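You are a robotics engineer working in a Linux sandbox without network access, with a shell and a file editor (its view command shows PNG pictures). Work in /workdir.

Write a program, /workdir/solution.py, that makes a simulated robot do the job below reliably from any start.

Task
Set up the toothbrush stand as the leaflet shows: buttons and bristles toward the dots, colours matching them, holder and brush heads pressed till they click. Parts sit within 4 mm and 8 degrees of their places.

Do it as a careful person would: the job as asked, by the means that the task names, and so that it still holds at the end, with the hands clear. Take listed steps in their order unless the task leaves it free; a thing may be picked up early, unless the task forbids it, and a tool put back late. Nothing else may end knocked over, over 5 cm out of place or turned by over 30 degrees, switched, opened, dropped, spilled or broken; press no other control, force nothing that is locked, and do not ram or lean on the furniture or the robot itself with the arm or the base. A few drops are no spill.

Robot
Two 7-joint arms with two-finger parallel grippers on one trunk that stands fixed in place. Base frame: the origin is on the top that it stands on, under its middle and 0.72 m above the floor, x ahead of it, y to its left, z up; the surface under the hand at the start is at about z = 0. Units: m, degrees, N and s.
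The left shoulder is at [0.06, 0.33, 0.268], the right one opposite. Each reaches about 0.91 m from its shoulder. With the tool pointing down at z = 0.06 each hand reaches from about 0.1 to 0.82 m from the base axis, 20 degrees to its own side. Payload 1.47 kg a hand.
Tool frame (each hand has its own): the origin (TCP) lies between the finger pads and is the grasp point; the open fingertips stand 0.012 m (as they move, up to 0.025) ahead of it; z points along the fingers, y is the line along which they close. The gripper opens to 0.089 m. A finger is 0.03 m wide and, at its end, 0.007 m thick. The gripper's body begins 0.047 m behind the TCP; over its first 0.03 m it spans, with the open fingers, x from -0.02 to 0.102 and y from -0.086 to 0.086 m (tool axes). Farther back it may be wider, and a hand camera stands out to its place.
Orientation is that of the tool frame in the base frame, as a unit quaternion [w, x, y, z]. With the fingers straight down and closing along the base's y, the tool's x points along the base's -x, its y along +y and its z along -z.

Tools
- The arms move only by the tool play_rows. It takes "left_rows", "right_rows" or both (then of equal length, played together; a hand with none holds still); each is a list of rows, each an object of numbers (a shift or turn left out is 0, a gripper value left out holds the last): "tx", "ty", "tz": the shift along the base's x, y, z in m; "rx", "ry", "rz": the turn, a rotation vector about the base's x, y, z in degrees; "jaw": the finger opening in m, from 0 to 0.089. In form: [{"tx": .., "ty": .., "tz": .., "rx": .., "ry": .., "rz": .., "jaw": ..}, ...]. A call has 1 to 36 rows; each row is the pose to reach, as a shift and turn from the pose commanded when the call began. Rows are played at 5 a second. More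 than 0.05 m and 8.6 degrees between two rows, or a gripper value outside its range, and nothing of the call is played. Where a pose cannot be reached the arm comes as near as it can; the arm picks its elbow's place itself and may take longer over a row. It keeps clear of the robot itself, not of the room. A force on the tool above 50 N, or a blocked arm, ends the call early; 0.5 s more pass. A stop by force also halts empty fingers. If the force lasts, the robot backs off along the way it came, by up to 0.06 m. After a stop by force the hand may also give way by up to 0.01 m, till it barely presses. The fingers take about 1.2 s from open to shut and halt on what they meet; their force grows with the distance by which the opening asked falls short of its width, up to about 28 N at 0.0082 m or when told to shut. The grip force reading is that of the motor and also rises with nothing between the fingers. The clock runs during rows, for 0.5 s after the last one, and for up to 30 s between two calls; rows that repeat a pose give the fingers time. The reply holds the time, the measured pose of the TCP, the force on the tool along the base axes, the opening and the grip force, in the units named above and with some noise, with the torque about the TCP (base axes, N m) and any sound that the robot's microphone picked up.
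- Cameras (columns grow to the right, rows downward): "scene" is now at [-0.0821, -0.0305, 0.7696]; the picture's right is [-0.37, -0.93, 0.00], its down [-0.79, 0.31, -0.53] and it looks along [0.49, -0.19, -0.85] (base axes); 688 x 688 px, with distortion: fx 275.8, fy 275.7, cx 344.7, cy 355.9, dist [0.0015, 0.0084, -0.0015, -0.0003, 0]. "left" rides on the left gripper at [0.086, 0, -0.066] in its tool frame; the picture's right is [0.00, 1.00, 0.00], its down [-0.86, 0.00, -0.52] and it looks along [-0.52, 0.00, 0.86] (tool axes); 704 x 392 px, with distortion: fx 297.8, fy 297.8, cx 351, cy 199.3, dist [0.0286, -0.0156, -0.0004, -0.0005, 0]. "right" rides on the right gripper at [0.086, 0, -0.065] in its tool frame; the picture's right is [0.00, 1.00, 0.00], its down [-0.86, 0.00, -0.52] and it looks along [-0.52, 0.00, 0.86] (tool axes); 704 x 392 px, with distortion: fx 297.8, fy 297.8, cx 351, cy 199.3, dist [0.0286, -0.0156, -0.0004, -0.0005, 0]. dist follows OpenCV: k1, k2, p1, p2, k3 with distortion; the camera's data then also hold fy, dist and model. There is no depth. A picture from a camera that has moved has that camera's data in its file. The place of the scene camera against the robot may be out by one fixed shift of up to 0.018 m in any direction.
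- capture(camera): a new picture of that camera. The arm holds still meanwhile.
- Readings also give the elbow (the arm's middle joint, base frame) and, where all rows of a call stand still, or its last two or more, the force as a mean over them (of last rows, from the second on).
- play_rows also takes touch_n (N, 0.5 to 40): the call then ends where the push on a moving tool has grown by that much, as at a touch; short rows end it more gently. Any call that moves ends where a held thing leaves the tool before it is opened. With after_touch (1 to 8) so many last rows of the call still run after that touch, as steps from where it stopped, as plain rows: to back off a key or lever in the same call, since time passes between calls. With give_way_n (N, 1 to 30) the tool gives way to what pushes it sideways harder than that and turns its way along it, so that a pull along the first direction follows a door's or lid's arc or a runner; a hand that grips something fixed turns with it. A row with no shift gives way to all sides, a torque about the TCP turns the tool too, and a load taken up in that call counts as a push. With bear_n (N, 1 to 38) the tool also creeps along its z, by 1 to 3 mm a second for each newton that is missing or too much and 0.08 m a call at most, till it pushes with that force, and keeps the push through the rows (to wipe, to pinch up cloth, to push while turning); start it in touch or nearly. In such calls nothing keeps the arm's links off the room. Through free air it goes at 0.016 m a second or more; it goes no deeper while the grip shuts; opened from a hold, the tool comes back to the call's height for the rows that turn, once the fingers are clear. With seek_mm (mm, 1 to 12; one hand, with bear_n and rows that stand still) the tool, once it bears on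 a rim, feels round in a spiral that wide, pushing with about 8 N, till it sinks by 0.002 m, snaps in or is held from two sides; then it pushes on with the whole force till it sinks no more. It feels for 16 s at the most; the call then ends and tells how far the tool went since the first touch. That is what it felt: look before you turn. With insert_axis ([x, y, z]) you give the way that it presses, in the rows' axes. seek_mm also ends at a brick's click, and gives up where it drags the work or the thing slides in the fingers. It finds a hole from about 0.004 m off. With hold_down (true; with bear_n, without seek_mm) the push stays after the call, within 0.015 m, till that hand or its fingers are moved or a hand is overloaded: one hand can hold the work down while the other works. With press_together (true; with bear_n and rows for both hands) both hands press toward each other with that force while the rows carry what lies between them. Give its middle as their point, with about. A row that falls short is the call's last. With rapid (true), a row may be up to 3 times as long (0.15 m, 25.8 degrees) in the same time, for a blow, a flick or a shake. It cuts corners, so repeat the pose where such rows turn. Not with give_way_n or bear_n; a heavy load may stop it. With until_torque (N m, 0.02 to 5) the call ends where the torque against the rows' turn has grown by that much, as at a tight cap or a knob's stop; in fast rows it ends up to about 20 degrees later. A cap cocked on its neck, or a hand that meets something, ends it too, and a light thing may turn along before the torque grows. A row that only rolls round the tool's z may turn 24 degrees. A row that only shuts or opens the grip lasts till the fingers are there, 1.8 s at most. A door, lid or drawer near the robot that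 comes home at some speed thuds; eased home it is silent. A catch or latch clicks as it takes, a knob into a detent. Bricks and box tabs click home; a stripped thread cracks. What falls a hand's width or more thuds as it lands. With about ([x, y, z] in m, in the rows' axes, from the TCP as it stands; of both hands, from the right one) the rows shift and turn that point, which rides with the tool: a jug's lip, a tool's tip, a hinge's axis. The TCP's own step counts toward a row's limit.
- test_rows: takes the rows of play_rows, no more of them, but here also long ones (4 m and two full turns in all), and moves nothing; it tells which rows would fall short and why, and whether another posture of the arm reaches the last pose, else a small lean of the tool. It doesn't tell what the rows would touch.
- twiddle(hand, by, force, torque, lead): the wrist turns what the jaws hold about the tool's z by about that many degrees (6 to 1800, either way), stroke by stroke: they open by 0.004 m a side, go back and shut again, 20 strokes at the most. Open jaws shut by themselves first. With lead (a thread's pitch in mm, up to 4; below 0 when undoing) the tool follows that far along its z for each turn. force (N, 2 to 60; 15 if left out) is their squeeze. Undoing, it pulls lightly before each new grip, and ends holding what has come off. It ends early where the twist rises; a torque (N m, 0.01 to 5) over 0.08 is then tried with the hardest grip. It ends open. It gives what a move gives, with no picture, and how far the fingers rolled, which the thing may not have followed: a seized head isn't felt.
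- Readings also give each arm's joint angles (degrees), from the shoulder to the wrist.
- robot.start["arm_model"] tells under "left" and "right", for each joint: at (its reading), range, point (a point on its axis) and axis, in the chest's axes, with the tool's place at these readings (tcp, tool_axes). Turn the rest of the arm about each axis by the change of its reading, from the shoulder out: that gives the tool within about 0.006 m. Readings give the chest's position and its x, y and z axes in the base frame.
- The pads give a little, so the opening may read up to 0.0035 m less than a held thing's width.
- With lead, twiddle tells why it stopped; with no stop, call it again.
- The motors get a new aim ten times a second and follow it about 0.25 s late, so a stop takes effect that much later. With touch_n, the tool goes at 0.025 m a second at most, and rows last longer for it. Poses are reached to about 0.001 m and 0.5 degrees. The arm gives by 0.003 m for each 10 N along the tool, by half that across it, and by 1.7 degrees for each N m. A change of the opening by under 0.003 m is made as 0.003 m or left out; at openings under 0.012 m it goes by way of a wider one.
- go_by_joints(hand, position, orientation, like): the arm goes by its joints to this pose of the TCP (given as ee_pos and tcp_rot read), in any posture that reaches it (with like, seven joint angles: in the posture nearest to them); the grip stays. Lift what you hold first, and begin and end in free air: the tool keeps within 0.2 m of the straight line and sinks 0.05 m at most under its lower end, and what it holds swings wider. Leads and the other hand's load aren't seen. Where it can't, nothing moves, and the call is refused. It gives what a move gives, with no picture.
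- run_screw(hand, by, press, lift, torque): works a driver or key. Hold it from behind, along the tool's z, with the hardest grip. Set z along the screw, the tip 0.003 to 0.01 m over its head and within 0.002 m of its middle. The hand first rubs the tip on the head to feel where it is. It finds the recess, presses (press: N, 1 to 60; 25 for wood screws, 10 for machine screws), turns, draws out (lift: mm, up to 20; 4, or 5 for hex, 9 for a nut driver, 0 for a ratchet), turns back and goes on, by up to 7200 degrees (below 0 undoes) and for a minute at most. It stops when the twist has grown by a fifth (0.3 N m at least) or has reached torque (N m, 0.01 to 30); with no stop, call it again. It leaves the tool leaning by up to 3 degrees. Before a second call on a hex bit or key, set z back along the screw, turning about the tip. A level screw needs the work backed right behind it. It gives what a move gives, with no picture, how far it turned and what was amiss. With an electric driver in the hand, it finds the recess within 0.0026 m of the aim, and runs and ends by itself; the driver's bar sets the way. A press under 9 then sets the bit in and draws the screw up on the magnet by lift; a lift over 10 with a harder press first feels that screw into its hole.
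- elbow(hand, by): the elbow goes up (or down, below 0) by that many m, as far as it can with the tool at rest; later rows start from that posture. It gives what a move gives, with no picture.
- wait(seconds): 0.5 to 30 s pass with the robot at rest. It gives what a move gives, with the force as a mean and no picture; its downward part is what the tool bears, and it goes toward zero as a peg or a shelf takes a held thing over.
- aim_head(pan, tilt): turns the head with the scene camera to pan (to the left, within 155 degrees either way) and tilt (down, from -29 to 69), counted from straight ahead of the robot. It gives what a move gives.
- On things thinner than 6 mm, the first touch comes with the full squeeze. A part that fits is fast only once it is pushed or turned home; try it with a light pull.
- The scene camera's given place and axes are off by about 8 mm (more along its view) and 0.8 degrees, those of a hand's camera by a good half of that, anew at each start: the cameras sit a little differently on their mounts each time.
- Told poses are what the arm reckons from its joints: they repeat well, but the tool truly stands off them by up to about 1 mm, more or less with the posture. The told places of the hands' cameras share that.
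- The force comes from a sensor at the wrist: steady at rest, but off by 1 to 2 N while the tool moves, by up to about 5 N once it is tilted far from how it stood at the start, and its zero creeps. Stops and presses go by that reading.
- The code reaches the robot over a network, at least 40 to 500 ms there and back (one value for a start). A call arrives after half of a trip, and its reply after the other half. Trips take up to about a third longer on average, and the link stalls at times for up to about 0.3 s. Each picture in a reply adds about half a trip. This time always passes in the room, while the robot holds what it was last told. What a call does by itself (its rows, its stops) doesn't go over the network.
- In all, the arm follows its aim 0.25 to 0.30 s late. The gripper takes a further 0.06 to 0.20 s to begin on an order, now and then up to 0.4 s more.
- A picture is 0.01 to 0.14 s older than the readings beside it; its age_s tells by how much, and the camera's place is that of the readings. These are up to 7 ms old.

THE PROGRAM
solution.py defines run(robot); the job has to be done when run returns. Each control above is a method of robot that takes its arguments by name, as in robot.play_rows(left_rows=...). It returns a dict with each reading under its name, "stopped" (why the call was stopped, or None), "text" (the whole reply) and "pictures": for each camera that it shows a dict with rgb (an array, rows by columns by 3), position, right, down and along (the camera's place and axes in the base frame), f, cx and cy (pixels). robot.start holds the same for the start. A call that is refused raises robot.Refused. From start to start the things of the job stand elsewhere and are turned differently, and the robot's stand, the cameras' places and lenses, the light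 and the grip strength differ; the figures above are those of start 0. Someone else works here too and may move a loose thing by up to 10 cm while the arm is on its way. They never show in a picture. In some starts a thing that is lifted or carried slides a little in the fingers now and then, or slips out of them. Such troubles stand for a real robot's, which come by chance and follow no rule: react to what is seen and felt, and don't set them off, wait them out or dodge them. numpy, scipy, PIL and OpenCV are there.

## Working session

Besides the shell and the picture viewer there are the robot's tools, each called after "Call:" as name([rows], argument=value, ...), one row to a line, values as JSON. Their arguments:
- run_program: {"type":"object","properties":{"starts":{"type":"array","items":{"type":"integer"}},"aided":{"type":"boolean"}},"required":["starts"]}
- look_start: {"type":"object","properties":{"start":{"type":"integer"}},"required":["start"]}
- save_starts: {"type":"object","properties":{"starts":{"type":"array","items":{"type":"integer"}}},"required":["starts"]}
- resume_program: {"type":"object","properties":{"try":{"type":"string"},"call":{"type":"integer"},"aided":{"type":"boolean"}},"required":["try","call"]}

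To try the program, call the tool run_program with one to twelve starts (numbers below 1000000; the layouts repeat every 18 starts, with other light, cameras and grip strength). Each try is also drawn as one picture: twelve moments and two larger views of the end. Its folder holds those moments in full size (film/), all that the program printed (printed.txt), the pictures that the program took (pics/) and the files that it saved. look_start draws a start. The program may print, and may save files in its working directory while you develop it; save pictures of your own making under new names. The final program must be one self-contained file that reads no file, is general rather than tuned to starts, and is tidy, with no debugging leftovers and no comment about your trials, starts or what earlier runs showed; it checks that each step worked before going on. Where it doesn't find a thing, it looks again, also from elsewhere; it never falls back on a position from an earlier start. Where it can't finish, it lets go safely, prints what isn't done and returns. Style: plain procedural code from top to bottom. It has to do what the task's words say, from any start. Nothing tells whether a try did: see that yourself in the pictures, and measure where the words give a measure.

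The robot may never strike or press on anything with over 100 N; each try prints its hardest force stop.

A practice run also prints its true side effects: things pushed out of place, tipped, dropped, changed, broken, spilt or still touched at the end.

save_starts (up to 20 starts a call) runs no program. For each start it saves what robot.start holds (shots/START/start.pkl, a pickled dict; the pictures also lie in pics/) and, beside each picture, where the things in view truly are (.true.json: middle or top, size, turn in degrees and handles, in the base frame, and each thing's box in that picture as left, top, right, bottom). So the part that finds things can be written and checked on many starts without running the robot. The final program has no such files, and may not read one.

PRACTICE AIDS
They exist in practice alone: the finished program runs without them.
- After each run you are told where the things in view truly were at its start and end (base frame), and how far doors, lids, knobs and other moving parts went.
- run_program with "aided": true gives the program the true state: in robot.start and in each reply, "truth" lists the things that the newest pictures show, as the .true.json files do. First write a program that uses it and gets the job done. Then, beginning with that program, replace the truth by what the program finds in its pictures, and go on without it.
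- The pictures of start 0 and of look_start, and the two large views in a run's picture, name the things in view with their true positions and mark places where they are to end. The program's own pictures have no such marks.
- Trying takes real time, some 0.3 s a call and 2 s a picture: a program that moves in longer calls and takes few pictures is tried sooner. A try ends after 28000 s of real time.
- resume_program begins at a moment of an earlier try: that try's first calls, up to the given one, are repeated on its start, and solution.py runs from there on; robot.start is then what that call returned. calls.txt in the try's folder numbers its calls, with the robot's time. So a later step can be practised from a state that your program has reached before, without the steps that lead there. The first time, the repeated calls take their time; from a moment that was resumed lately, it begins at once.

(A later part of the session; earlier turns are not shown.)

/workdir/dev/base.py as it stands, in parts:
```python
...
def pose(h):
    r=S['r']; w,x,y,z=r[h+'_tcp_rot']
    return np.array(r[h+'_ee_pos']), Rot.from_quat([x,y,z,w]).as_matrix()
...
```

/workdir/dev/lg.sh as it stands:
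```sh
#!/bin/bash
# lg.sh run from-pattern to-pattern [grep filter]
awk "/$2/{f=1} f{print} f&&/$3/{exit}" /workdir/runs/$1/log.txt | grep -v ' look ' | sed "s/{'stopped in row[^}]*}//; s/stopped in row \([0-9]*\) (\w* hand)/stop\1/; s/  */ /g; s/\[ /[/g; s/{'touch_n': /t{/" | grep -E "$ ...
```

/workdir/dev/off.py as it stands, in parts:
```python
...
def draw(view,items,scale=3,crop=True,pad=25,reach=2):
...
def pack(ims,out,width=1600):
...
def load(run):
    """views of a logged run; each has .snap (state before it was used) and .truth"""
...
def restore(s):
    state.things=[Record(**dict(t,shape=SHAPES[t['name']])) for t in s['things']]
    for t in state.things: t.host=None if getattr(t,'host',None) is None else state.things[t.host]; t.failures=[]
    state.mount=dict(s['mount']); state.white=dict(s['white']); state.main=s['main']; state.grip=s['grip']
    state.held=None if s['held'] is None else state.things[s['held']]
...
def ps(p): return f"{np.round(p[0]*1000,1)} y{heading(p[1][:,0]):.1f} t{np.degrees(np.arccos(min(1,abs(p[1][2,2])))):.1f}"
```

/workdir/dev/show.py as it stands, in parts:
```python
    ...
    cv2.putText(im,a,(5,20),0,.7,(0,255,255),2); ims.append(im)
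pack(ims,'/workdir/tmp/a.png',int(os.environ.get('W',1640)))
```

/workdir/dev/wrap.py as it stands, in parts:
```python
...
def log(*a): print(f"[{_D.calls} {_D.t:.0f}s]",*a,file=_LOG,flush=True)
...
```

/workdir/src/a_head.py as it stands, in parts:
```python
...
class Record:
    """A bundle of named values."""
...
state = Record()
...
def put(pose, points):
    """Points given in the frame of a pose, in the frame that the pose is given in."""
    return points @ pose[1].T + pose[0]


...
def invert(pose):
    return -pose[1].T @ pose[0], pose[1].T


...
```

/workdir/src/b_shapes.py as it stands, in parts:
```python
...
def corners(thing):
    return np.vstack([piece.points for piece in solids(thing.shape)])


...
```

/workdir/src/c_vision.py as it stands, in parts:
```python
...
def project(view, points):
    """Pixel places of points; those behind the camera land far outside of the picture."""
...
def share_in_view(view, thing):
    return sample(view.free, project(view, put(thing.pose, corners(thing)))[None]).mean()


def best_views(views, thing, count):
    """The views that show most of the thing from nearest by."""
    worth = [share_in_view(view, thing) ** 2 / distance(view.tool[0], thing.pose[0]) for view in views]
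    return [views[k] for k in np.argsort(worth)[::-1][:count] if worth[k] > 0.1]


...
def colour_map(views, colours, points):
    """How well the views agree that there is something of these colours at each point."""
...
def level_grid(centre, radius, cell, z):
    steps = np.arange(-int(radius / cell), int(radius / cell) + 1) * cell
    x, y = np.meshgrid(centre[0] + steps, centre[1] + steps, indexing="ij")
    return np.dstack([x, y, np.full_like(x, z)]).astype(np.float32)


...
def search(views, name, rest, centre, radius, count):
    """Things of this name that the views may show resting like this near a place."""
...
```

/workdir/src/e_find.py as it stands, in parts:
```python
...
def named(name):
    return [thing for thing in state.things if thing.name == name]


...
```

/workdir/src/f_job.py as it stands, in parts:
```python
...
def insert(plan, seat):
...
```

```bash
cd /workdir && for s in 1 14 9 13; do echo "== $s"; grep -E "PLAN|TROUBLE|RECOVER|LOOKED|review|found;" runs/014_start$s/log.txt | sed 's/  */ /g; s/\[ /[/g' | cut -c1-150 | grep -vE "cost0\.[0-9]" ; done
```

```text
== 1
[50 80s] found; missing []
[53 116s] PLAN holder 2 left yaw0 tilt24 cost3.2 pick[13.4 -49.4 5. 189.3 24. ] place[33.3 -14.1 6.2 58.3 24. ]
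[206 366s] PLAN handle 8 left yaw180 tilt0 cost2.0 pick[31.4 -63.1 10.7 126.5 0. ] place[37.4 -21.9 11.6 246.2 0.2]
[308 545s] PLAN [] 0 None
[308 545s] PLAN [] 0 None
[309 545s] PLAN head 25 left yaw90 tilt0 cost2.2 pick[58.2 7.8 5.5 311. 0. ] place[34.4 -39.8 17.8 174.1 0.1]
[335 592s] PLAN head 18 left yaw90 tilt0 cost4.0 pick[54.1 3.9 5.5 314.9 0. ] place[35.4 -30.5 17.9 164.8 -0. ]
[360 639s] PLAN head 18 left yaw90 tilt0 cost3.8 pick[50.2 -0.7 5.5 319.4 0. ] place[37.4 -21.8 17.8 156.2 -0.2]
[385 686s] PLAN head 9 left yaw90 tilt0 cost2.8 pick[46.8 -5.9 5.5 324.6 0. ] place[40.1 -14.2 17.8 148.5 -0.2]
== 14
[51 82s] found; missing []
[54 118s] PLAN holder 10 right yaw0 tilt0 cost1.0 pick[23.4 -24.8 4.7 137.3 0. ] place[37. 9.4 5.9 310.6 -0. ]
[62 130s] TROUBLE in see_grip : the holder slipped out of the fingers
[62 130s] RECOVER
[73 148s] review: missing ['holder']
[73 148s] found; missing []
[73 148s] LOOKED missing []
[74 148s] PLAN holder 10 right yaw0 tilt0 cost1.0 pick[23.5 -25.7 4.7 141.9 0. ] place[36.9 9.4 5.9 310.5 -0. ]
[140 264s] TROUBLE in take : the tumbler is not where it was
[140 264s] RECOVER
[151 283s] review: missing ['tumbler']
[151 283s] found; missing []
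[151 283s] LOOKED missing []
[234 415s] PLAN handle 12 right yaw180 tilt0 cost1.6 pick[54.1 -11.5 10.7 171.7 0. ] place[31.2 5.3 11.5 134.7 0.1]
[299 522s] PLAN red ring 945 right yaw180 tilt0 cost1.1 pick[21.5 59.6 2.6 124.2 0. ] place[27.5 14. 14.9 126. -0. ]
[362 625s] PLAN head 33 right yaw270 tilt0 cost1.4 pick[32.9 46.3 5.5 178.8 0. ] place[24.5 25.3 17.8 204.9 0.4]
[385 663s] PLAN head 28 right yaw270 tilt0 cost3.2 pick[33.5 55.8 5.5 169.2 0. ] place[27.4 13.8 17.7 216.2 0. ]
[407 701s] PLAN head 21 right yaw270 tilt0 cost3.3 pick[35.1 64.8 5.5 160.2 0. ] place[31.2 5. 17.6 225. -0.4]
[429 740s] PLAN head 14 right yaw270 tilt0 cost1.8 pick[37.3 72.9 5.5 152.1 0. ] place[35.5 -1.7 17.6 231.7 -0.5]
[474 817s] PLAN red cover 16 right yaw0 tilt0 cost2.7 pick[21.3 3.4 3.3 127.2 -0. ] place[27.1 13.5 20.8 126.5 -0.1]
[493 846s] PLAN yellow cover 4 right yaw0 tilt0 cost1.7 pick[24. 100.3 3.3 32.1 0. ] place[30.8 4.8 20.8 135.2 -0.1]
== 9
[50 80s] found; missing []
[53 115s] PLAN holder 1 left yaw180 tilt12 cost3.0 pick[16.5 8.1 4.9 162.4 12. ] place[34.4 -22.2 6.1 67.4 12. ]
[74 149s] PLAN timer 316 left yaw165 tilt12 cost2.2 pick[14.5 -23.3 7.8 187.8 12. ] place[32.8 -27.7 9.9 192.9 12.1]
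[181 325s] PLAN handle 7 left yaw0 tilt0 cost1.9 pick[29.5 -87.5 10.7 283.6 0. ] place[29.8 -15.1 11.5 240.3 0. ]
[264 468s] TROUBLE in take : the yellow ring is not where it was
[264 468s] RECOVER
[275 485s] review: missing ['yellow ring']
[275 485s] found; missing []
[275 485s] LOOKED missing []
[276 485s] PLAN yellow ring 1092 left yaw285 tilt0 cost1.6 pick[20.3 33.3 2.6 240.7 0. ] place[29.9 -15. 14.9 240.1 0.3]
[281 497s] TROUBLE in take : the fingers met something above the yellow ring
[281 497s] RECOVER
[292 514s] review: missing []
[292 514s] found; missing []
[292 514s] LOOKED missing []
[293 514s] PLAN yellow ring 1092 left yaw270 tilt0 cost1.6 pick[20.3 33.3 2.6 225.7 0. ] place[29.9 -14.9 14.9 240.1 0.3]
[298 525s] TROUBLE in take : the fingers met something above the yellow ring
[298 525s] RECOVER
[309 543s] review: missing []
[309 543s] found; missing []
[309 543s] LOOKED missing []
[310 543s] PLAN yellow ring 1092 left yaw270 tilt12 cost1.7 pick[20. 32.3 2.9 226.9 12. ] place[29.6 -15.8 15.2 241.1 12.3]
[350 613s] PLAN head 44 left yaw270 tilt0 cost1.4 pick[48.4 3.2 5.5 131.2 0. ] place[37. 0.6 17.8 134.7 0.3]
[373 651s] PLAN head 34 left yaw270 tilt0 cost3.2 pick[52.7 7.2 5.5 127.2 0. ] place[33.1 -6.1 17.8 141.4 -0. ]
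[398 692s] PLAN head 24 left yaw270 tilt0 cost3.1 pick[57.2 10.6 5.5 123.8 0. ] place[29.8 -14.9 17.8 150.2 -0.2]
[423 734s] PLAN head 6 left yaw270 tilt0 cost2.0 pick[62. 13.5 5.5 120.9 0. ] place[27.4 -25.5 17.7 160.7 -0.2]
== 13
[50 86s] found; missing []
[53 121s] PLAN holder 10 right yaw180 tilt-12 cost1.5 pick[33. -21.5 4.9 218.3 -12. ] place[32.4 21.4 6.1 113.6 -12. ]
[175 337s] PLAN handle 4 right yaw270 tilt36 cost5.0 pick[38.7 3.9 10.9 230.7 36. ] place[26.3 21.7 11.8 203. 36.4]
[237 438s] PLAN blue ring 175 right yaw60 tilt-12 cost4.0 pick[16.6 24.6 2.9 23.7 -12. ] place[23.8 46.8 15.3 88.2 -11.8]
[240 447s] TROUBLE in take : the blue ring is not where it was
[240 447s] RECOVER
[251 467s] review: missing ['blue ring']
[251 467s] found; missing []
[251 467s] LOOKED missing []
[251 467s] PLAN [] 0 None
[265 477s] PLAN blue ring 105 None
[266 477s] PLAN red ring 798 right yaw270 tilt12 cost1.9 pick[17.8 86.1 2.9 172.4 12. ] place[24.1 35.4 15.2 99.5 12.2]
[296 523s] PLAN yellow ring 404 None
[299 543s] PLAN yellow ring 125 left yaw135 tilt24 cost4.2 pick[11.2 -64.3 3. 190.9 24. ] place[61.3 -66.7 15.5 111.5 23.7]
[319 580s] PLAN [] 0 None
[319 580s] PLAN [] 0 None
[322 592s] PLAN head 12 right yaw270 tilt0 cost1.4 pick[40.6 76.6 5.5 143.7 -0. ] place[23.8 48. 17.8 177. 0.1]
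[346 636s] PLAN head 8 right yaw270 tilt0 cost1.8 pick[44.2 82.5 5.5 137.8 -0. ] place[24.2 34.3 17.8 190.5 -0.1]
[367 675s] PLAN head 11 right yaw270 tilt-12 cost3.4 pick[35.6 61.5 5.6 158.7 -12. ] place[26.4 22.1 18. 202.7 -12. ]
[388 712s] PLAN head 6 right yaw270 tilt-24 cost3.8 pick[37.7 69.6 5.8 150.6 -24. ] place[28.8 10.8 18. 214. -24.5]
[409 750s] PLAN blue cover 2 right yaw270 tilt24 cost2.7 pick[52.2 68.5 3.6 245.6 24. ] place[23.3 47.7 21.3 177. 23.7]
[451 822s] PLAN [] 0 None
[451 822s] PLAN [] 0 None
[471 859s] PLAN purple cover 10 right yaw270 tilt24 cost2.5 pick[15.2 61.7 3.6 212.4 24. ] place[28.2 10.4 20.9 214.9 23.6]
```

```bash
cd /workdir && dev/lg.sh 014_start14 "TAKE holder" "LOOKED" | head -60
```

```text
[54 118s] TAKE holder [272. -428.1 0. ] y112.5 t0.0
[56 123s] r n19 [271.9 -427.9 77.2] F [-0.1, -0.4, 0.2] jaw 60.0/0.1 [-29 -34 6 174 5 39 39] 
[57 123s] fit holder s0.93 d[-0.4 0.1 0.5] r[-0. -0. -0.] at [271.8 -427.8 -0.5] y112.5 t0.0
[58 124s] r n3 [271.9 -427.9 77.2] F [-0.1, -0.4, 0.4] jaw 60.0/0.0 
[59 127s] r n9 t{5} [271.3 -427.8 46.6] F [-0.2, -0.1, 0.0] jaw 60.0/0.1 
[60 128s] r n2 [271.4 -427.8 46.7] F [-0.2, -0.1, 0.6] jaw 46.1/22.8 
[61 130s] r n8 [271.6 -427.7 76.5] F [-0.2, -0.2, 0.0] jaw 36.7/0.0 stop8: the held thing left the tool; the commanded pose is now the measured one 
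[62 130s] TROUBLE in see_grip : the holder slipped out of the fingers
[62 130s] RECOVER
[63 132s] r n2 [271.6 -427.6 76.4] F [-0.1, -0.1, 0.1] jaw 50.8/0.1 
[64 134s] r n9 [271.3 -427.6 136.5] F [0.0, 0.0, 0.3] jaw 50.8/0.1 
[66 139s] r n19 [209.4 -489.8 227.5] F [0.0, -0.1, 0.2] jaw 88.7/0.0 [-56 -56 19 159 1 76 90] 
[69 144s] r n20 [334.3 -490. 227.1] F [-0.1, -0.1, 0.1] jaw 88.7/0.0 [-27 -43 -1 157 -6 51 21] 
[72 148s] r n20 [333.7 -365.1 227.4] F [-0.2, -0.1, 0.0] jaw 88.7/0.1 [7 -51 -21 158 -5 62 -51] 
[73 148s] fit base s0.93 d[-0.4 0.1 -0.1] r[-0. 0. 0.1] at [366.1 -261.3 0. ] y-40.1 t0.0
[73 148s] review: missing ['holder']
[73 148s] search holder [0. 0. 0.] y0.0 t0.0 cpu0.6 0.62/0.92[272. -432.] 0.48/0.31[560. -325.] 0.38/0.31[256. -400.] 0.37/0.32[284. -457.]
[73 148s] search holder [-18. 0. 23.] y90.0 t90.0 cpu0.6 0.51/0.40[288. -425.] 0.41/0.31[540. -316.]
[73 148s] search holder [-18. 0. 23.] y-90.0 t90.0 cpu0.6 0.51/0.39[255. -440.] 0.41/0.31[540. -316.]
[73 148s] search holder [-0. 0. 36.] y180.0 t0.0 cpu0.4 0.62/0.88[272. -432.] 0.48/0.31[560. -325.] 0.38/0.41[259. -406.] 0.37/0.47[280. -449.]
[73 148s] found; missing []
[73 148s] LOOKED missing []
```

```bash
cd /workdir && grep -E "have|mount" runs/014_start9/log.txt | sed 's/  */ /g; s/\[ /[/g' | cut -c1-100; dev/lg.sh 014_start9 "\[276 " "RECOVER" | head -20;  dev/lg.sh 014_start9 "\[293 " "RECOVER" | head -20; dev/lg.sh 014_start9 "\[310 " "INSERT" | head -20
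```

```text
[50 80s] have base [387.9 253.5 0. ] y-134.8 t0.0
[50 80s] have leaflet [546.1 118.7 0. ] y-134.4 t0.0
[50 80s] have rack [581.7 437.5 -0. ] y44.4 t0.0
[50 80s] have holder [228.5 352.3 0. ] y-9.5 t0.0
[50 80s] have tumbler [161. 144.7 0. ] y3.5 t0.0
[50 80s] have tube [200.7 -32.3 0. ] y-57.8 t0.0
[50 80s] have timer [197.7 271.5 0. ] y-0.4 t0.0
[50 80s] have handle [290.2 75.4 -0. ] y-147.4 t0.0
[50 80s] have handle [277.6 -27.6 -0. ] y26.8 t0.0
[50 80s] have handle [231.9 116.5 0. ] y-132.4 t0.0
[50 80s] have handle [73.1 35.2 0. ] y-163.8 t0.0
[50 80s] have head [662.5 474.9 8. ] y-135.6 t0.0
[50 80s] have head [622.7 435.7 8. ] y-135.6 t0.0
[50 80s] have head [542.8 357.3 8. ] y-135.6 t0.0
[50 80s] have head [582.6 396.4 8. ] y-135.6 t0.0
[50 80s] have blue cover [703.4 513.1 -0. ] y-11.7 t0.0
[50 80s] have blue ring [716.5 406.6 -0. ] y3.8 t0.0
[50 80s] have red cover [488.2 539.7 0. ] y-103.9 t0.0
[50 80s] have red ring [644. 379.6 -0. ] y8.5 t0.0
[50 80s] have yellow cover [300.9 420.2 0. ] y143.5 t0.0
[50 80s] have yellow ring [271.9 506.8 0. ] y-0.8 t0.0
[50 80s] have purple cover [378.6 592. 0. ] y23.9 t0.0
[50 80s] have purple ring [556.4 623.1 -0. ] y-0.7 t0.0
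[50 80s] mount [87. 1.4 -69.5] [86.7 -0.3 -63.8]
[276 485s] PLAN yellow ring 1092 left yaw285 tilt0 cost1.6 pick[20.3 33.3 2.6 240.7 0. ] place[29.9 -15. 14.9 240.1 0.3]
[276 485s] TAKE yellow ring [229.9 441.5 0. ] y-11.0 t0.0
[278 495s] l n28 [229.9 441.2 55.9] F [0.5, -0.3, -0.1] jaw 31.6/0.0 [-45 -40 21 181 21 38 49] 
[279 495s] fit yellow ring s0.89 d[-0.1 0.2 -0.1] r[-0. 0. 0.] at [230.1 441.4 0.1] y-11.0 t0.0
[280 496s] l n3 [229.9 441.2 55.9] F [0.4, -0.4, -0.1] jaw 31.6/0.0 
[281 497s] l n9 t{5} [230.4 441.5 52.6] F [0.5, -0.7, 0.2] jaw 31.6/0.0 {'left hand out of reach, approached as far as the arm can': "row 2 (row 2: the arm would meet the
[281 497s] TROUBLE in take : the fingers met something above the yellow ring
[281 497s] RECOVER
[293 514s] PLAN yellow ring 1092 left yaw270 tilt0 cost1.6 pick[20.3 33.3 2.6 225.7 0. ] place[29.9 -14.9 14.9 240.1 0.3]
[293 514s] TAKE yellow ring [230. 441.7 0.1] y-11.0 t0.0
[295 523s] l n27 [229.9 441.6 56.2] F [0.4, -0.3, 0.2] jaw 32.0/0.1 [-47 -40 24 181 24 39 32] 
[296 523s] fit yellow ring s0.92 d[-0.2 0.4 -0.1] r[0. -0. -0.2] at [230.3 441.5 0.1] y-10.9 t0.0
[297 524s] l n3 [230. 441.7 56.2] F [0.4, -0.3, 0.2] jaw 32.0/0.0 
[298 525s] l n8 t{5} [229.7 441.6 55.2] F [0.3, -0.1, 0.0] jaw 32.0/0.1 {'left hand out of reach, approached as far as the arm can': "row 1 (row 1: the arm would meet the
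[298 525s] TROUBLE in take : the fingers met something above the yellow ring
[298 525s] RECOVER
[310 543s] PLAN yellow ring 1092 left yaw270 tilt12 cost1.7 pick[20. 32.3 2.9 226.9 12. ] place[29.6 -15.8 15.2 241.1 12.3]
[310 543s] TAKE yellow ring [229.9 441.7 0.1] y-10.9 t0.0
[312 552s] l n27 [228.7 436.7 59. ] F [0.2, 0.0, -0.1] jaw 32.0/0.1 [-50 -30 14 174 20 46 26] 
[313 552s] fit yellow ring s0.96 d[-0.3 0.1 -0. ] r[0.1 0. 0.4] at [230. 441.4 0.2] y-11.2 t0.0
[314 553s] l n3 [229.1 436.4 59. ] F [0.3, 0.2, -0.3] jaw 32.0/0.0 
[315 556s] l n9 t{5} [229.1 436.9 29.1] F [0.1, 0.0, -0.5] jaw 32.0/0.0 
[316 557s] l n2 [229.1 436.9 29.1] F [0.2, 0.0, -0.4] jaw 18.0/24.0 
[317 560s] l n8 [229.1 436.2 59.3] F [0.2, -0.1, -0.8] jaw 18.0/23.8 
[318 560s] fit yellow ring s0.81 d[0.1 0.1 -0. ] r[0. -0. -0.] at [230.1 440.8 30.4] y-11.3 t0.1
[318 560s] fit yellow ring s0.84 d[0. 0.1 -2.4] r[0. -0.8 -0. ] at [230.1 441.2 30.7] y-11.3 t0.8
[318 560s] fit yellow ring s0.20 d[-0.5 -0. -1.2] r[-0. 3.4 0. ] at [229.9 440.5 24.6] y-11.3 t3.4
[318 560s] GRIP d[0.1 0.1 -0. ] r[0. -0. -0.]
[318 560s] INSERT yellow ring
```

View /workdir/runs/014_start13/film.png

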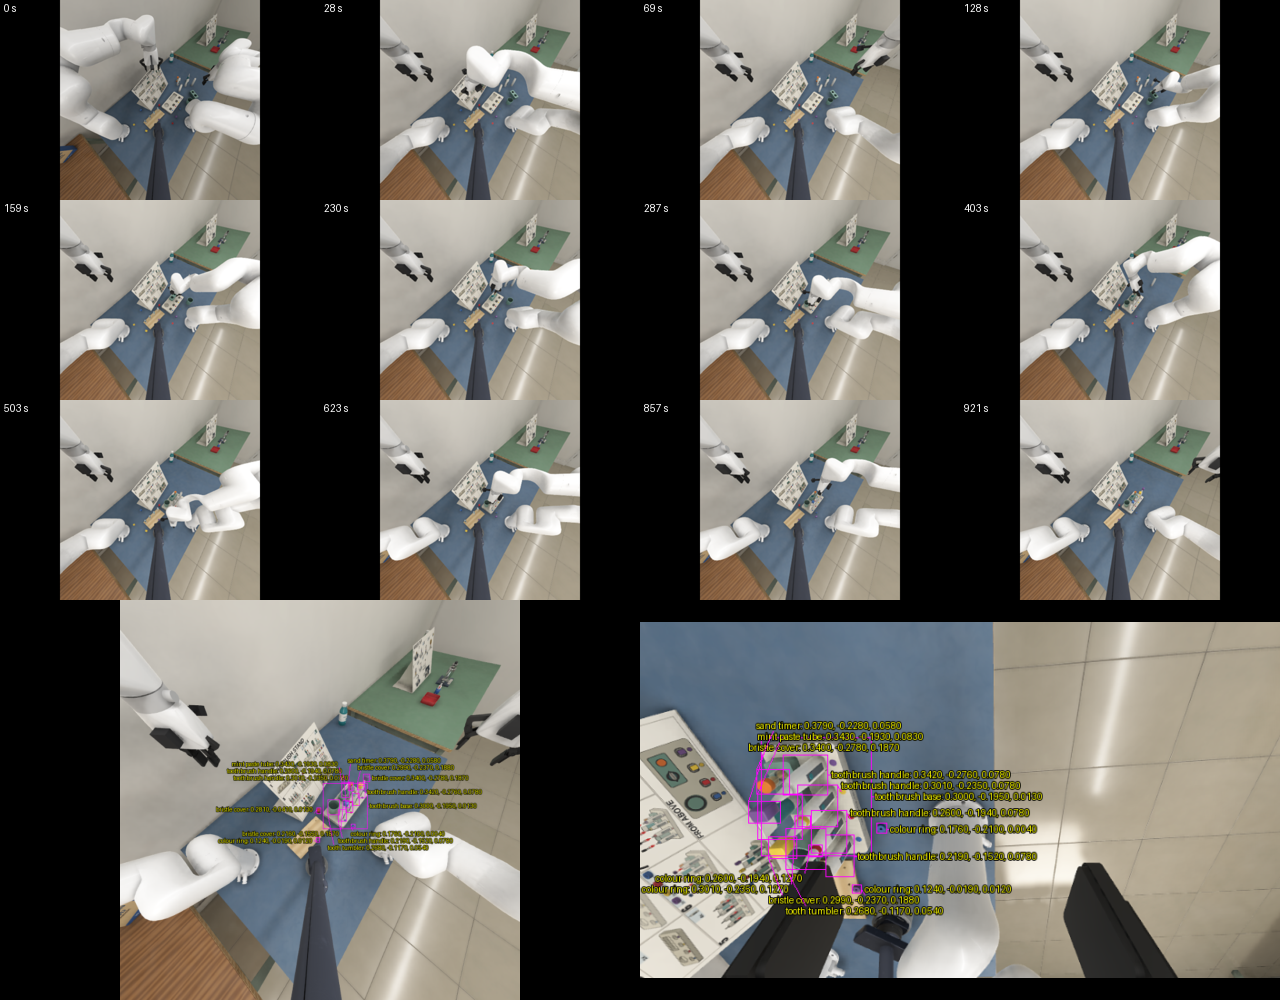

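```bash
cd /workdir && cat > dev/moved.py <<'E'
"""prints when things changed place in the truth, per run"""
import sys,pickle,numpy as np
for run in sys.argv[1:]:
    f=open(f'/workdir/runs/{run}/views.pkl','rb'); prev={}
    rows=[]
    while True:
        try: v,s,t=pickle.load(f)
        except EOFError: break
        rows.append((v,s,t))
    print(run); T0=rows[0][2]
    print(type(T0), (T0['things'] if isinstance(T0,dict) else T0)[0].keys(), T0.keys() if isinstance(T0,dict) else '')
E
python dev/moved.py 014_start13; python - <<'E'
import pickle,numpy as np
for run,name,old in (('014_start13','colour ring',(0.214,-0.257)),('014_start9','colour ring',(0.272,0.507)),('014_start14','tooth tumbler',(0.543,-0.349))):
    f=open(f'/workdir/runs/{run}/views.pkl','rb'); ids=[]
    while True:
        try: v,s,t=pickle.load(f)
        except EOFError: break
        T=t['things'] if isinstance(t,dict) else t
        if any(x['name']==name and np.hypot(x['centre'][0]-old[0],x['centre'][1]-old[1])<.004 for x in T or []): ids.append(v['id'])
    print(run,'last seen at old place in view',ids[-3:])
E
dev/lg.sh 014_start13 "\[251 " "PLAN red ring" . 260 | tail -22
```

```text
014_start13
<class 'list'> dict_keys(['name', 'centre', 'size', 'yaw', 'tilt', 'foot_top_z']) 
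014_start13 last seen at old place in view [226, 230, 236]
014_start9 last seen at old place in view [250, 254, 260]
014_start14 last seen at old place in view [124, 128, 136]
[251 467s] fit base s0.63 d[-0.4 -0.4 -0.1] r[-0. -0. 0.1] at [299.9 -194.4 1.2] y-45.1 t0.3
[251 467s] review: missing ['blue ring']
[251 467s] search blue ring [0. 0. 0.] y0.0 t0.0 cpu0.1 0.90/0.93[176. -209.]
[251 467s] search blue ring [-4. 0. 9.1] y0.0 t90.0 cpu0.2 0.81/0.51[183. -212.] 0.16/0.46[184. -209.]
[251 467s] found; missing []
[251 467s] LOOKED missing []
[251 467s] PLAN [] 0 None
[253 477s] r n31 [220.6 -520.9 419.7] F [0.3, 0.4, 0.2] jaw 88.4/0.0 [28 -60 -31 116 -30 116 46] 
[254 477s] test (row 11: the arm would meet the other arm; short by 0.092 m and 0.0 degrees; another posture of the arm reaches the last pose)
[255 477s] test (row 11: the arm would meet the other arm; short by 0.092 m and 0.0 degrees; another posture of the arm reaches the last pose)
[256 477s] test (row 11: the arm would meet the other arm; short by 0.092 m and 0.0 degrees; another posture of the arm reaches the last pose)
[257 477s] test (row 11: the arm would meet the other arm; short by 0.092 m and 0.0 degrees; another posture of the arm reaches the last pose)
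[258 477s] test (row 11: the arm would meet the other arm; short by 0.092 m and 0.0 degrees; another posture of the arm reaches the last pose)
[259 477s] test (row 11: the arm would meet the other arm; short by 0.092 m and 0.0 degrees; another posture of the arm reaches the last pose)
[260 477s] test (row 11: the arm would meet the other arm; short by 0.092 m and 0.0 degrees; another posture of the arm reaches the last pose)
[261 477s] test (row 10: the arm would meet the other arm; short by 0.091 m and 0.0 degrees; another posture of the arm reaches the last pose)
[262 477s] test (row 11: the arm would meet the other arm; short by 0.092 m and 0.0 degrees; another posture of the arm reaches the last pose)
[263 477s] test (row 10: the arm would meet the other arm; short by 0.092 m and 0.0 degrees; another posture of the arm reaches the last pose)
[264 477s] test (row 10: the arm would meet the other arm; short by 0.005 m and 0.0 degrees; another posture of the arm reaches the last pose)
[265 477s] test (row 10: the arm would meet the other arm; short by 0.02 m and 0.0 degrees; another posture of the arm reaches the last pose)
[265 477s] PLAN blue ring 105 None
[266 477s] PLAN red ring 798 right yaw270 tilt12 cost1.9 pick[17.8 86.1 2.9 172.4 12. ] place[24.1 35.4 15.2 99.5 12.2]
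```

```bash
cd /workdir && cat > tmp/t5.py <<'E'
import sys; sys.path.insert(0,'dev')
from off import *
V=load('014_start9'); restore(V[15].snap); ims=[]
h=named('handle')[1]; print(ps(h.pose))
for v in V[:15]:
    if share_in_view(v,h)>.9:
        h2=Record(**h.__dict__); im=draw(v,[h],3); ims.append(im[:330,:260])
t=named('timer')[0]
for v in best_views(V[:15],t,3):
    p=project(v,put(t.pose,corners(t))); lo=(p.min(0)-8).astype(int).clip(0); hi=(p.max(0)+8).astype(int)
    ims.append(cv2.resize(v.rgb[lo[1]:hi[1],lo[0]:hi[0],::-1],None,fx=4,fy=4,interpolation=cv2.INTER_CUBIC)[::-1,::-1])
pack(ims,'tmp/a.png',1500)
E
python tmp/t5.py
```

```text
[277.6 -27.6  -0. ] y26.8 t0.0
```

View /workdir/tmp/a.png

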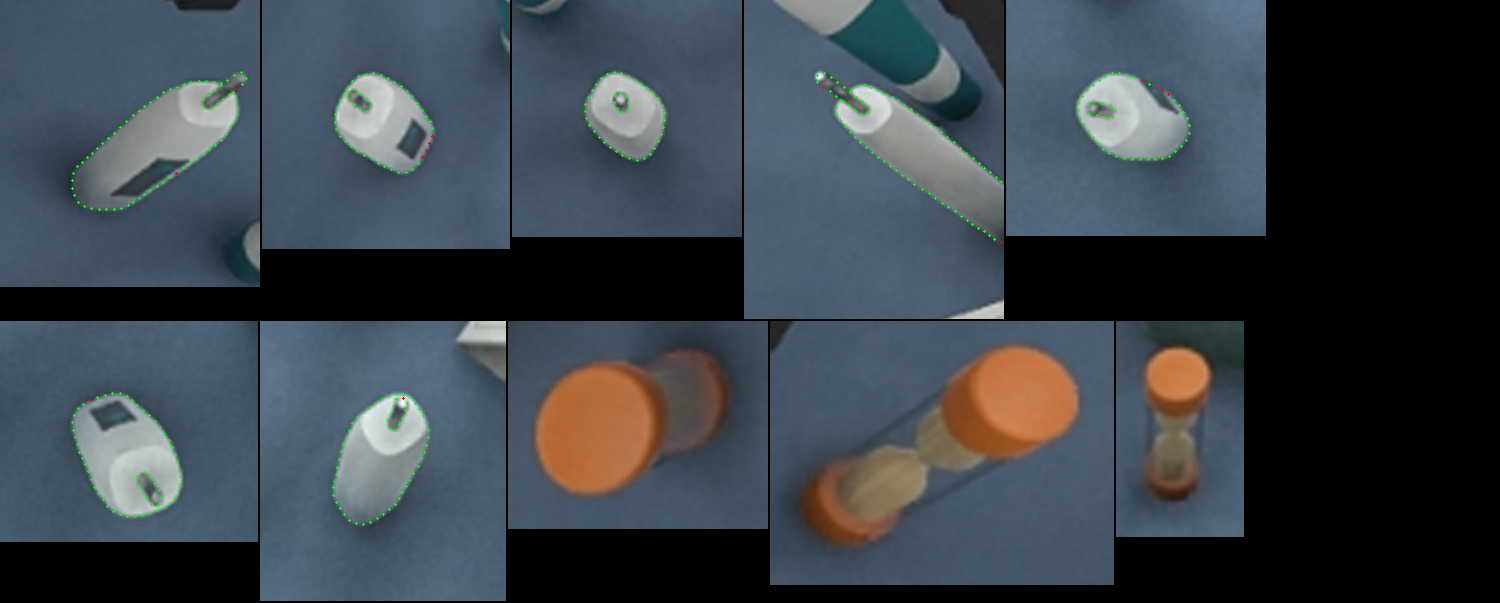

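```bash
cd /workdir && python - <<'E'
import cv2,numpy as np,json
ims=[]
for s in range(18):
    im=cv2.imread(f'shots/{s}/pics/000_scene.png'); j=json.load(open(f'shots/{s}/pics/000_scene.json'))
    import pickle; st=pickle.load(open(f'shots/{s}/start.pkl','rb')); p=st['pictures']['scene']; im=p['rgb'][:,:,::-1].copy()
    side=1 if st['head pan, tilt'][0]>0 else -1
    R=np.array([p['right'],p['down'],p['along']])
    for z,c in((0,(0,0,255)),(.42,(0,255,0))):
        for ang in (30,50,70,90):
            q=np.array([.06+.52*np.cos(np.radians(ang)),side*(.33+.52*np.sin(np.radians(ang))),z]); l=R@(q-p['position'])
            cv2.circle(im,(int(p['cx']+p['f']*l[0]/l[2]),int(p['cy']+p['f']*l[1]/l[2])),8,c,-1)
    im=cv2.resize(im,(266,266),interpolation=cv2.INTER_AREA); cv2.putText(im,str(s),(5,20),0,.7,(0,255,255),2); ims.append(im)
cv2.imwrite('tmp/a.png',np.vstack([np.hstack(ims[i:i+6]) for i in (0,6,12)]))
E
```

```text
(no output)
```

View /workdir/tmp/a.png

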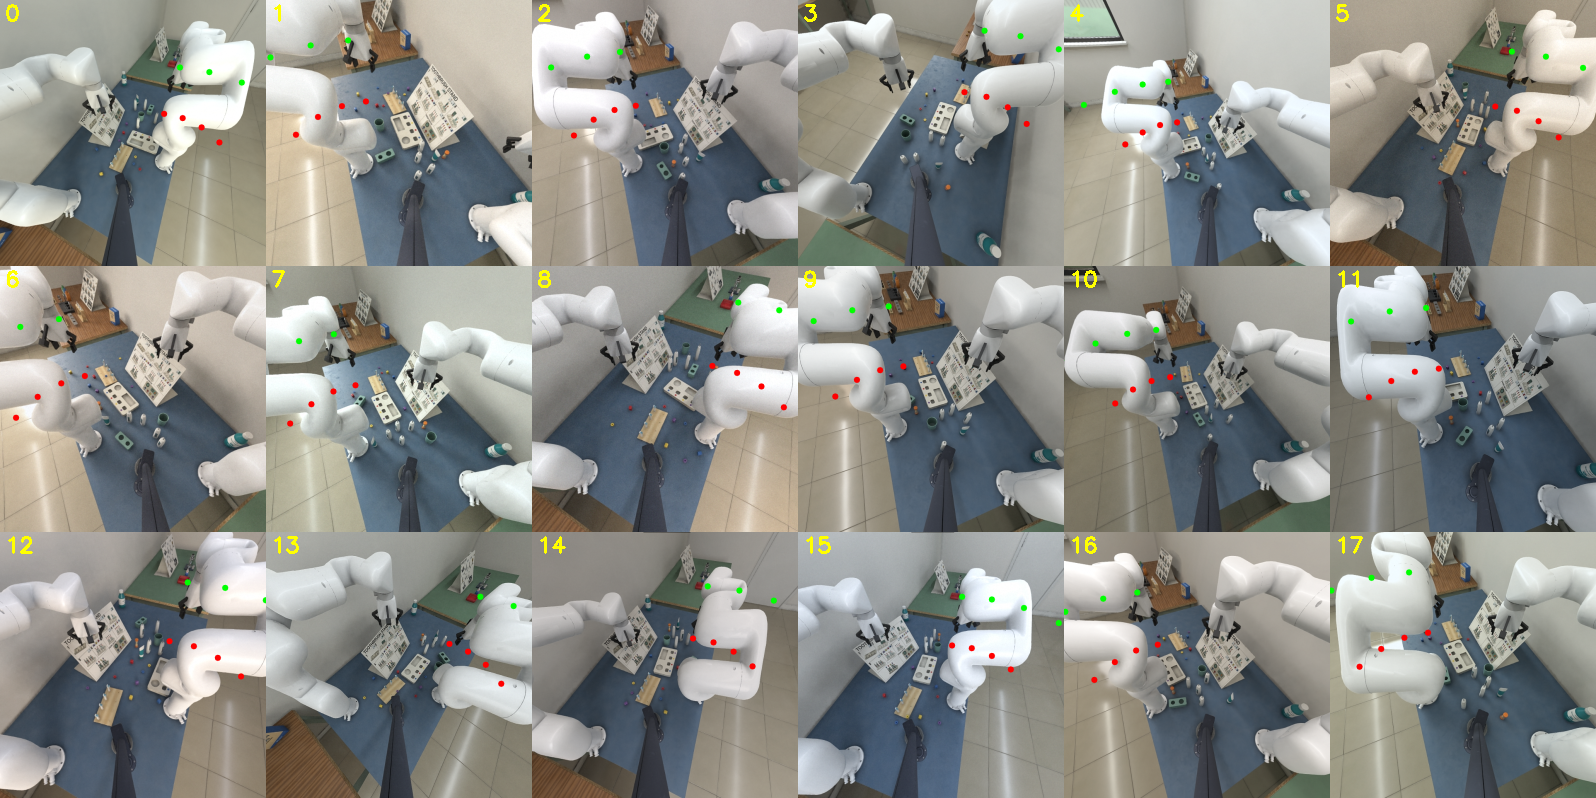

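```bash
cd /workdir && cat > tmp/t6.py <<'E'
import sys; sys.path.insert(0,'dev')
from off import *
ims=[]
for r in (1,9,13,14):
    V=load(f'014_start{r}'); restore(V[15].snap); L=named('leaflet')[0]
    g=level_grid((0,-0.1),0.95,0.005,0); P3=put(L.pose,g).astype(np.float32)
    m=colour_map(V[:15],'table',P3)
    im=cv2.cvtColor((m*255).astype(np.uint8),cv2.COLOR_GRAY2BGR); im[m>.7]=(120,255,120)
    for t in state.things:
        q=put(invert(L.pose),t.pose[0]); cv2.circle(im,(int((q[1]+.1+.95)/.005),int((q[0]+.95)/.005)),2,(0,0,255),-1)
    ys=np.where((m>.5).sum(0)>15)[0]; xs=np.where((m>.5).sum(1)>15)[0]; print(r,g[0,ys[[0,-1]],1],g[xs[[0,-1]],0,0], 'parts y max',max(put(invert(L.pose),t.pose[0])[1] for t in state.things[5:]))
    ims.append(im)
pack(ims,'tmp/a.png',1540)
E
python tmp/t6.py
```

```text
1 [-0.59  0.27] [-0.68   0.715] parts y max -0.03764129195469035
9 [-0.575  0.27 ] [-0.68   0.715] parts y max -0.07989419187544028
13 [-0.7    0.215] [-0.705  0.695] parts y max 0.001826101651447365
14 [-0.63   0.215] [-0.71   0.695] parts y max -0.12476954156253561
```

View /workdir/tmp/a.png

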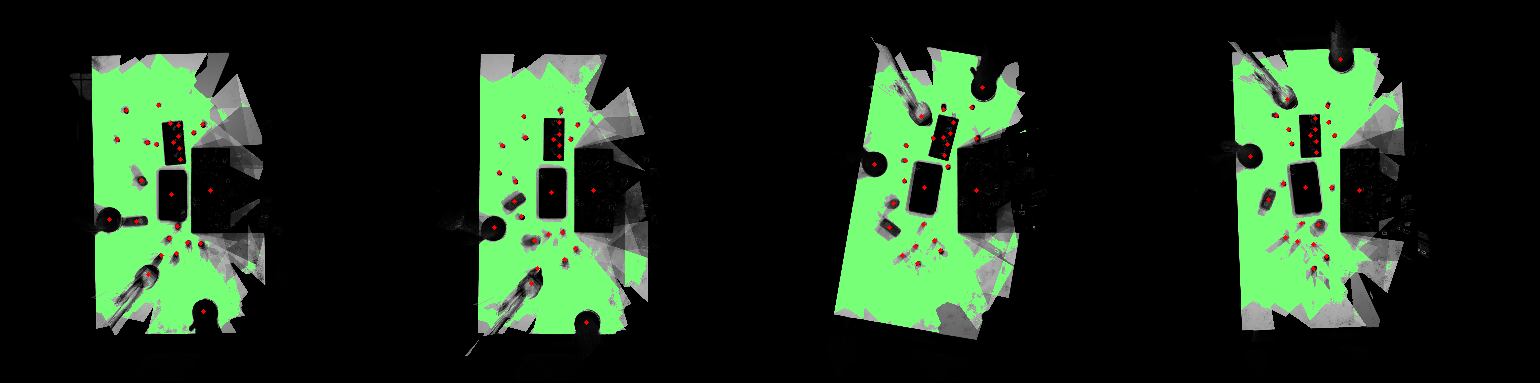

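```bash
cd /workdir && cat > dev/ins.py <<'E'
"""one line per insertion"""
import sys,re
for run in sys.argv[1:]:
    out=[];cur=None
    for l in open(f'/workdir/runs/{run}/log.txt'):
        if 'INSERT' in l: cur=[''.join(w[0] if i==0 and len(l.split())>4 else w[:4] for i,w in enumerate(l.split()[3:]))]; out.append(cur); F=0
        elif cur is None: continue
        elif 'LOWER' in l:
            m=re.search(r'LOWER (\d+)N left (\S+) side \[\s*(\S+)\s+(\S+)\s*\]\s*(\S*)',l); cur.append(f"{'' if m[1]=='5' else m[1]+':'}{m[2]}{'*' if 'snap' in m[5] and m[1]!='5' else ''}")
        elif 'TROUBLE' in l: cur.append('!'); cur=None
        elif 'SET' in l: cur=None
    print(run,' | '.join(' '.join(c) for c in out))
E
python dev/ins.py 014_start{1,9,13,14}; grep -h GRIP runs/014_start*/log.txt | python -c "
import sys,re
for l in sys.stdin:
    v=[float(x) for x in re.findall(r'-?\d+\.\d*',l.split('GRIP')[1])]
    if max(map(abs,v[:3]))>1.2 or max(map(abs,v[3:]))>1.2: print(l.strip())
" | head -20; dev/lg.sh 014_start14 "INSERT handle" "SET" | head -30
```

```text
014_start1 hold 9.1 22:-0.6* | time 0.1 | tube 19.7 19.9 19.8 -1.9 | tumb -0.4 | hand -0.6 | hand -0.5 | hand -0.6 | hand -0.5 | bring 0.6 | rring -0.2 | yring -0.2 | head 5.3 22:-0.4* | head 5.9 22:-0.1* | head 6.1 22:0.0* | head 6.2 22:-1.0* | bcove -1.1 | rcove 1.1 | ycove -0.3 | pcove -0.8
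014_start9 hold 9.4 22:-0.2* | time -0.2 | tube 20.5 -1.2 | tumb 0.4 | hand -0.1 | hand -0.3 | hand -0.6 | hand -0.6 | bring 0.3 | rring -0.0 | yring -0.3 | pring 0.3 | head 7.3 22:0.6* | head 6.0 22:-0.0* | head 7.0 22:0.6* | head 7.6 22:1.7* | bcove -1.0 | rcove -0.6 | ycove -1.2 | pcove -0.9
014_start13 hold 7.5 22:0.9* | time -0.5 | tube -0.9 | tumb -0.1 | hand -1.1 | hand -1.6 | hand 17.9 17.9 17.8 -0.2 | hand -1.2 | rring -0.9 | yring 0.3 | head 4.5 22:-3.1* | head 4.7 22:-1.8* | head 5.3 22:-1.1* | head 4.4 22:-2.5* | bcove 21.0 21.2 21.5 -2.4 | ycove -1.8 | pcove -0.6
014_start14 hold 7.6 22:-0.4* | time 0.5 | tube -1.3 | tumb -4.2 | hand -0.7 | hand 14.8 14.9 14.7 14.3 | hand -0.7 | hand -0.1 | bring 0.1 | rring 0.3 | yring 0.5 | pring 0.3 | head 6.0 22:0.2* | head 8.8 22:3.1* | head 9.5 22:3.5* | head 7.7 22:2.2* | bcove -0.3 | rcove -0.9 | ycove 0.9 | pcove 0.4
[101 197s]   GRIP d[-1.2 -0.2  1.5] r[ 0.1 -0.7  0. ]
[396 727s]   GRIP d[-0.7  0.1  1.8] r[0.2 1.5 0.1]
[460 837s]   GRIP d[ 1.4  0.2 -1.1] r[0.  0.4 0. ]
[128 247s]   GRIP d[-1.7  0.2  2.3] r[ 0.1 -1.  -0.1]
[397 684s]   GRIP d[-0.1 -0.1  0.9] r[ 0.2 -3.2 -0. ]
[103 196s]   GRIP d[-1.5  0.3  1.3] r[-0.  -0.9  0.1]
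[181 336s] INSERT handle
[183 342s] r n27 [281.2 -225.8 167.5] F [-0.3, -0.2, -1.0] jaw 28.4/22.8 [51 -48 -25 163 -20 64 -7] 
[184 344s] r n6 t{4} [281.3 -225.6 146.8] F [-0.4, 0.0, -0.9] jaw 28.4/22.3 
[185 344s] fit handle s0.79 d[-0. 0. 0.] r[0. 0. -0.] at [280.7 -225.5 39.1] y-40.1 t0.4
[185 344s] fit handle s0.79 d[-0.1 -0. -1.8] r[0. 0.1 -0. ] at [280.6 -225.6 38.9] y-40.1 t0.5
[185 344s] fit handle s0.50 d[0.8 0. -1.8] r[0. 0.6 -0. ] at [281.2 -224.8 33.9] y-40.1 t0.8
[185 344s] GRIP d[-0. 0. 0.] r[0. 0. -0.]
[185 344s] fit base s0.90 d[0.2 0.9 -0.1] r[0.1 0.1 -0. ] at [366.5 -261.7 -0.6] y-40.0 t0.2
[185 344s] goal [282.4 -226.7 135.5]
[186 345s] r n1 [282. -226.9 143.5] F [-0.3, -0.1, -1.1] jaw 28.4/22.6 
[187 347s] r n5 t{4} [282.2 -226.7 135.2] F [-0.4, 0.0, -0.8] jaw 28.4/22.2 
[187 347s] lined d[-0.1 -0.2 0.3] r[0.1 0.2 0.1]
[188 351s] r n18 t{5} [282.4 -226.5 114.8] F [-0.6, 0.1, 0.4] jaw 28.4/22.6 stop17: touch; 
[188 351s] LOWER 5N left -0.7 side [0. 0.2] 
[189 352s] r n2 [282.4 -226.5 114.7] F [-0.4, 0.0, -0.3] jaw 42.3/0.1 
[190 355s] r n9 [282.2 -226.9 185. ] F [-0.3, -0.2, -0.2] jaw 42.3/0.1 
[191 355s] fit handle s0.73 d[-0.1 -0.4 0.2] r[-0.2 0. -0. ] at [281.5 -226.9 7.6] y-40.0 t0.0
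[191 355s] SET handle [-87.4 -28.1 7.8] y-0.0 t0.2
```

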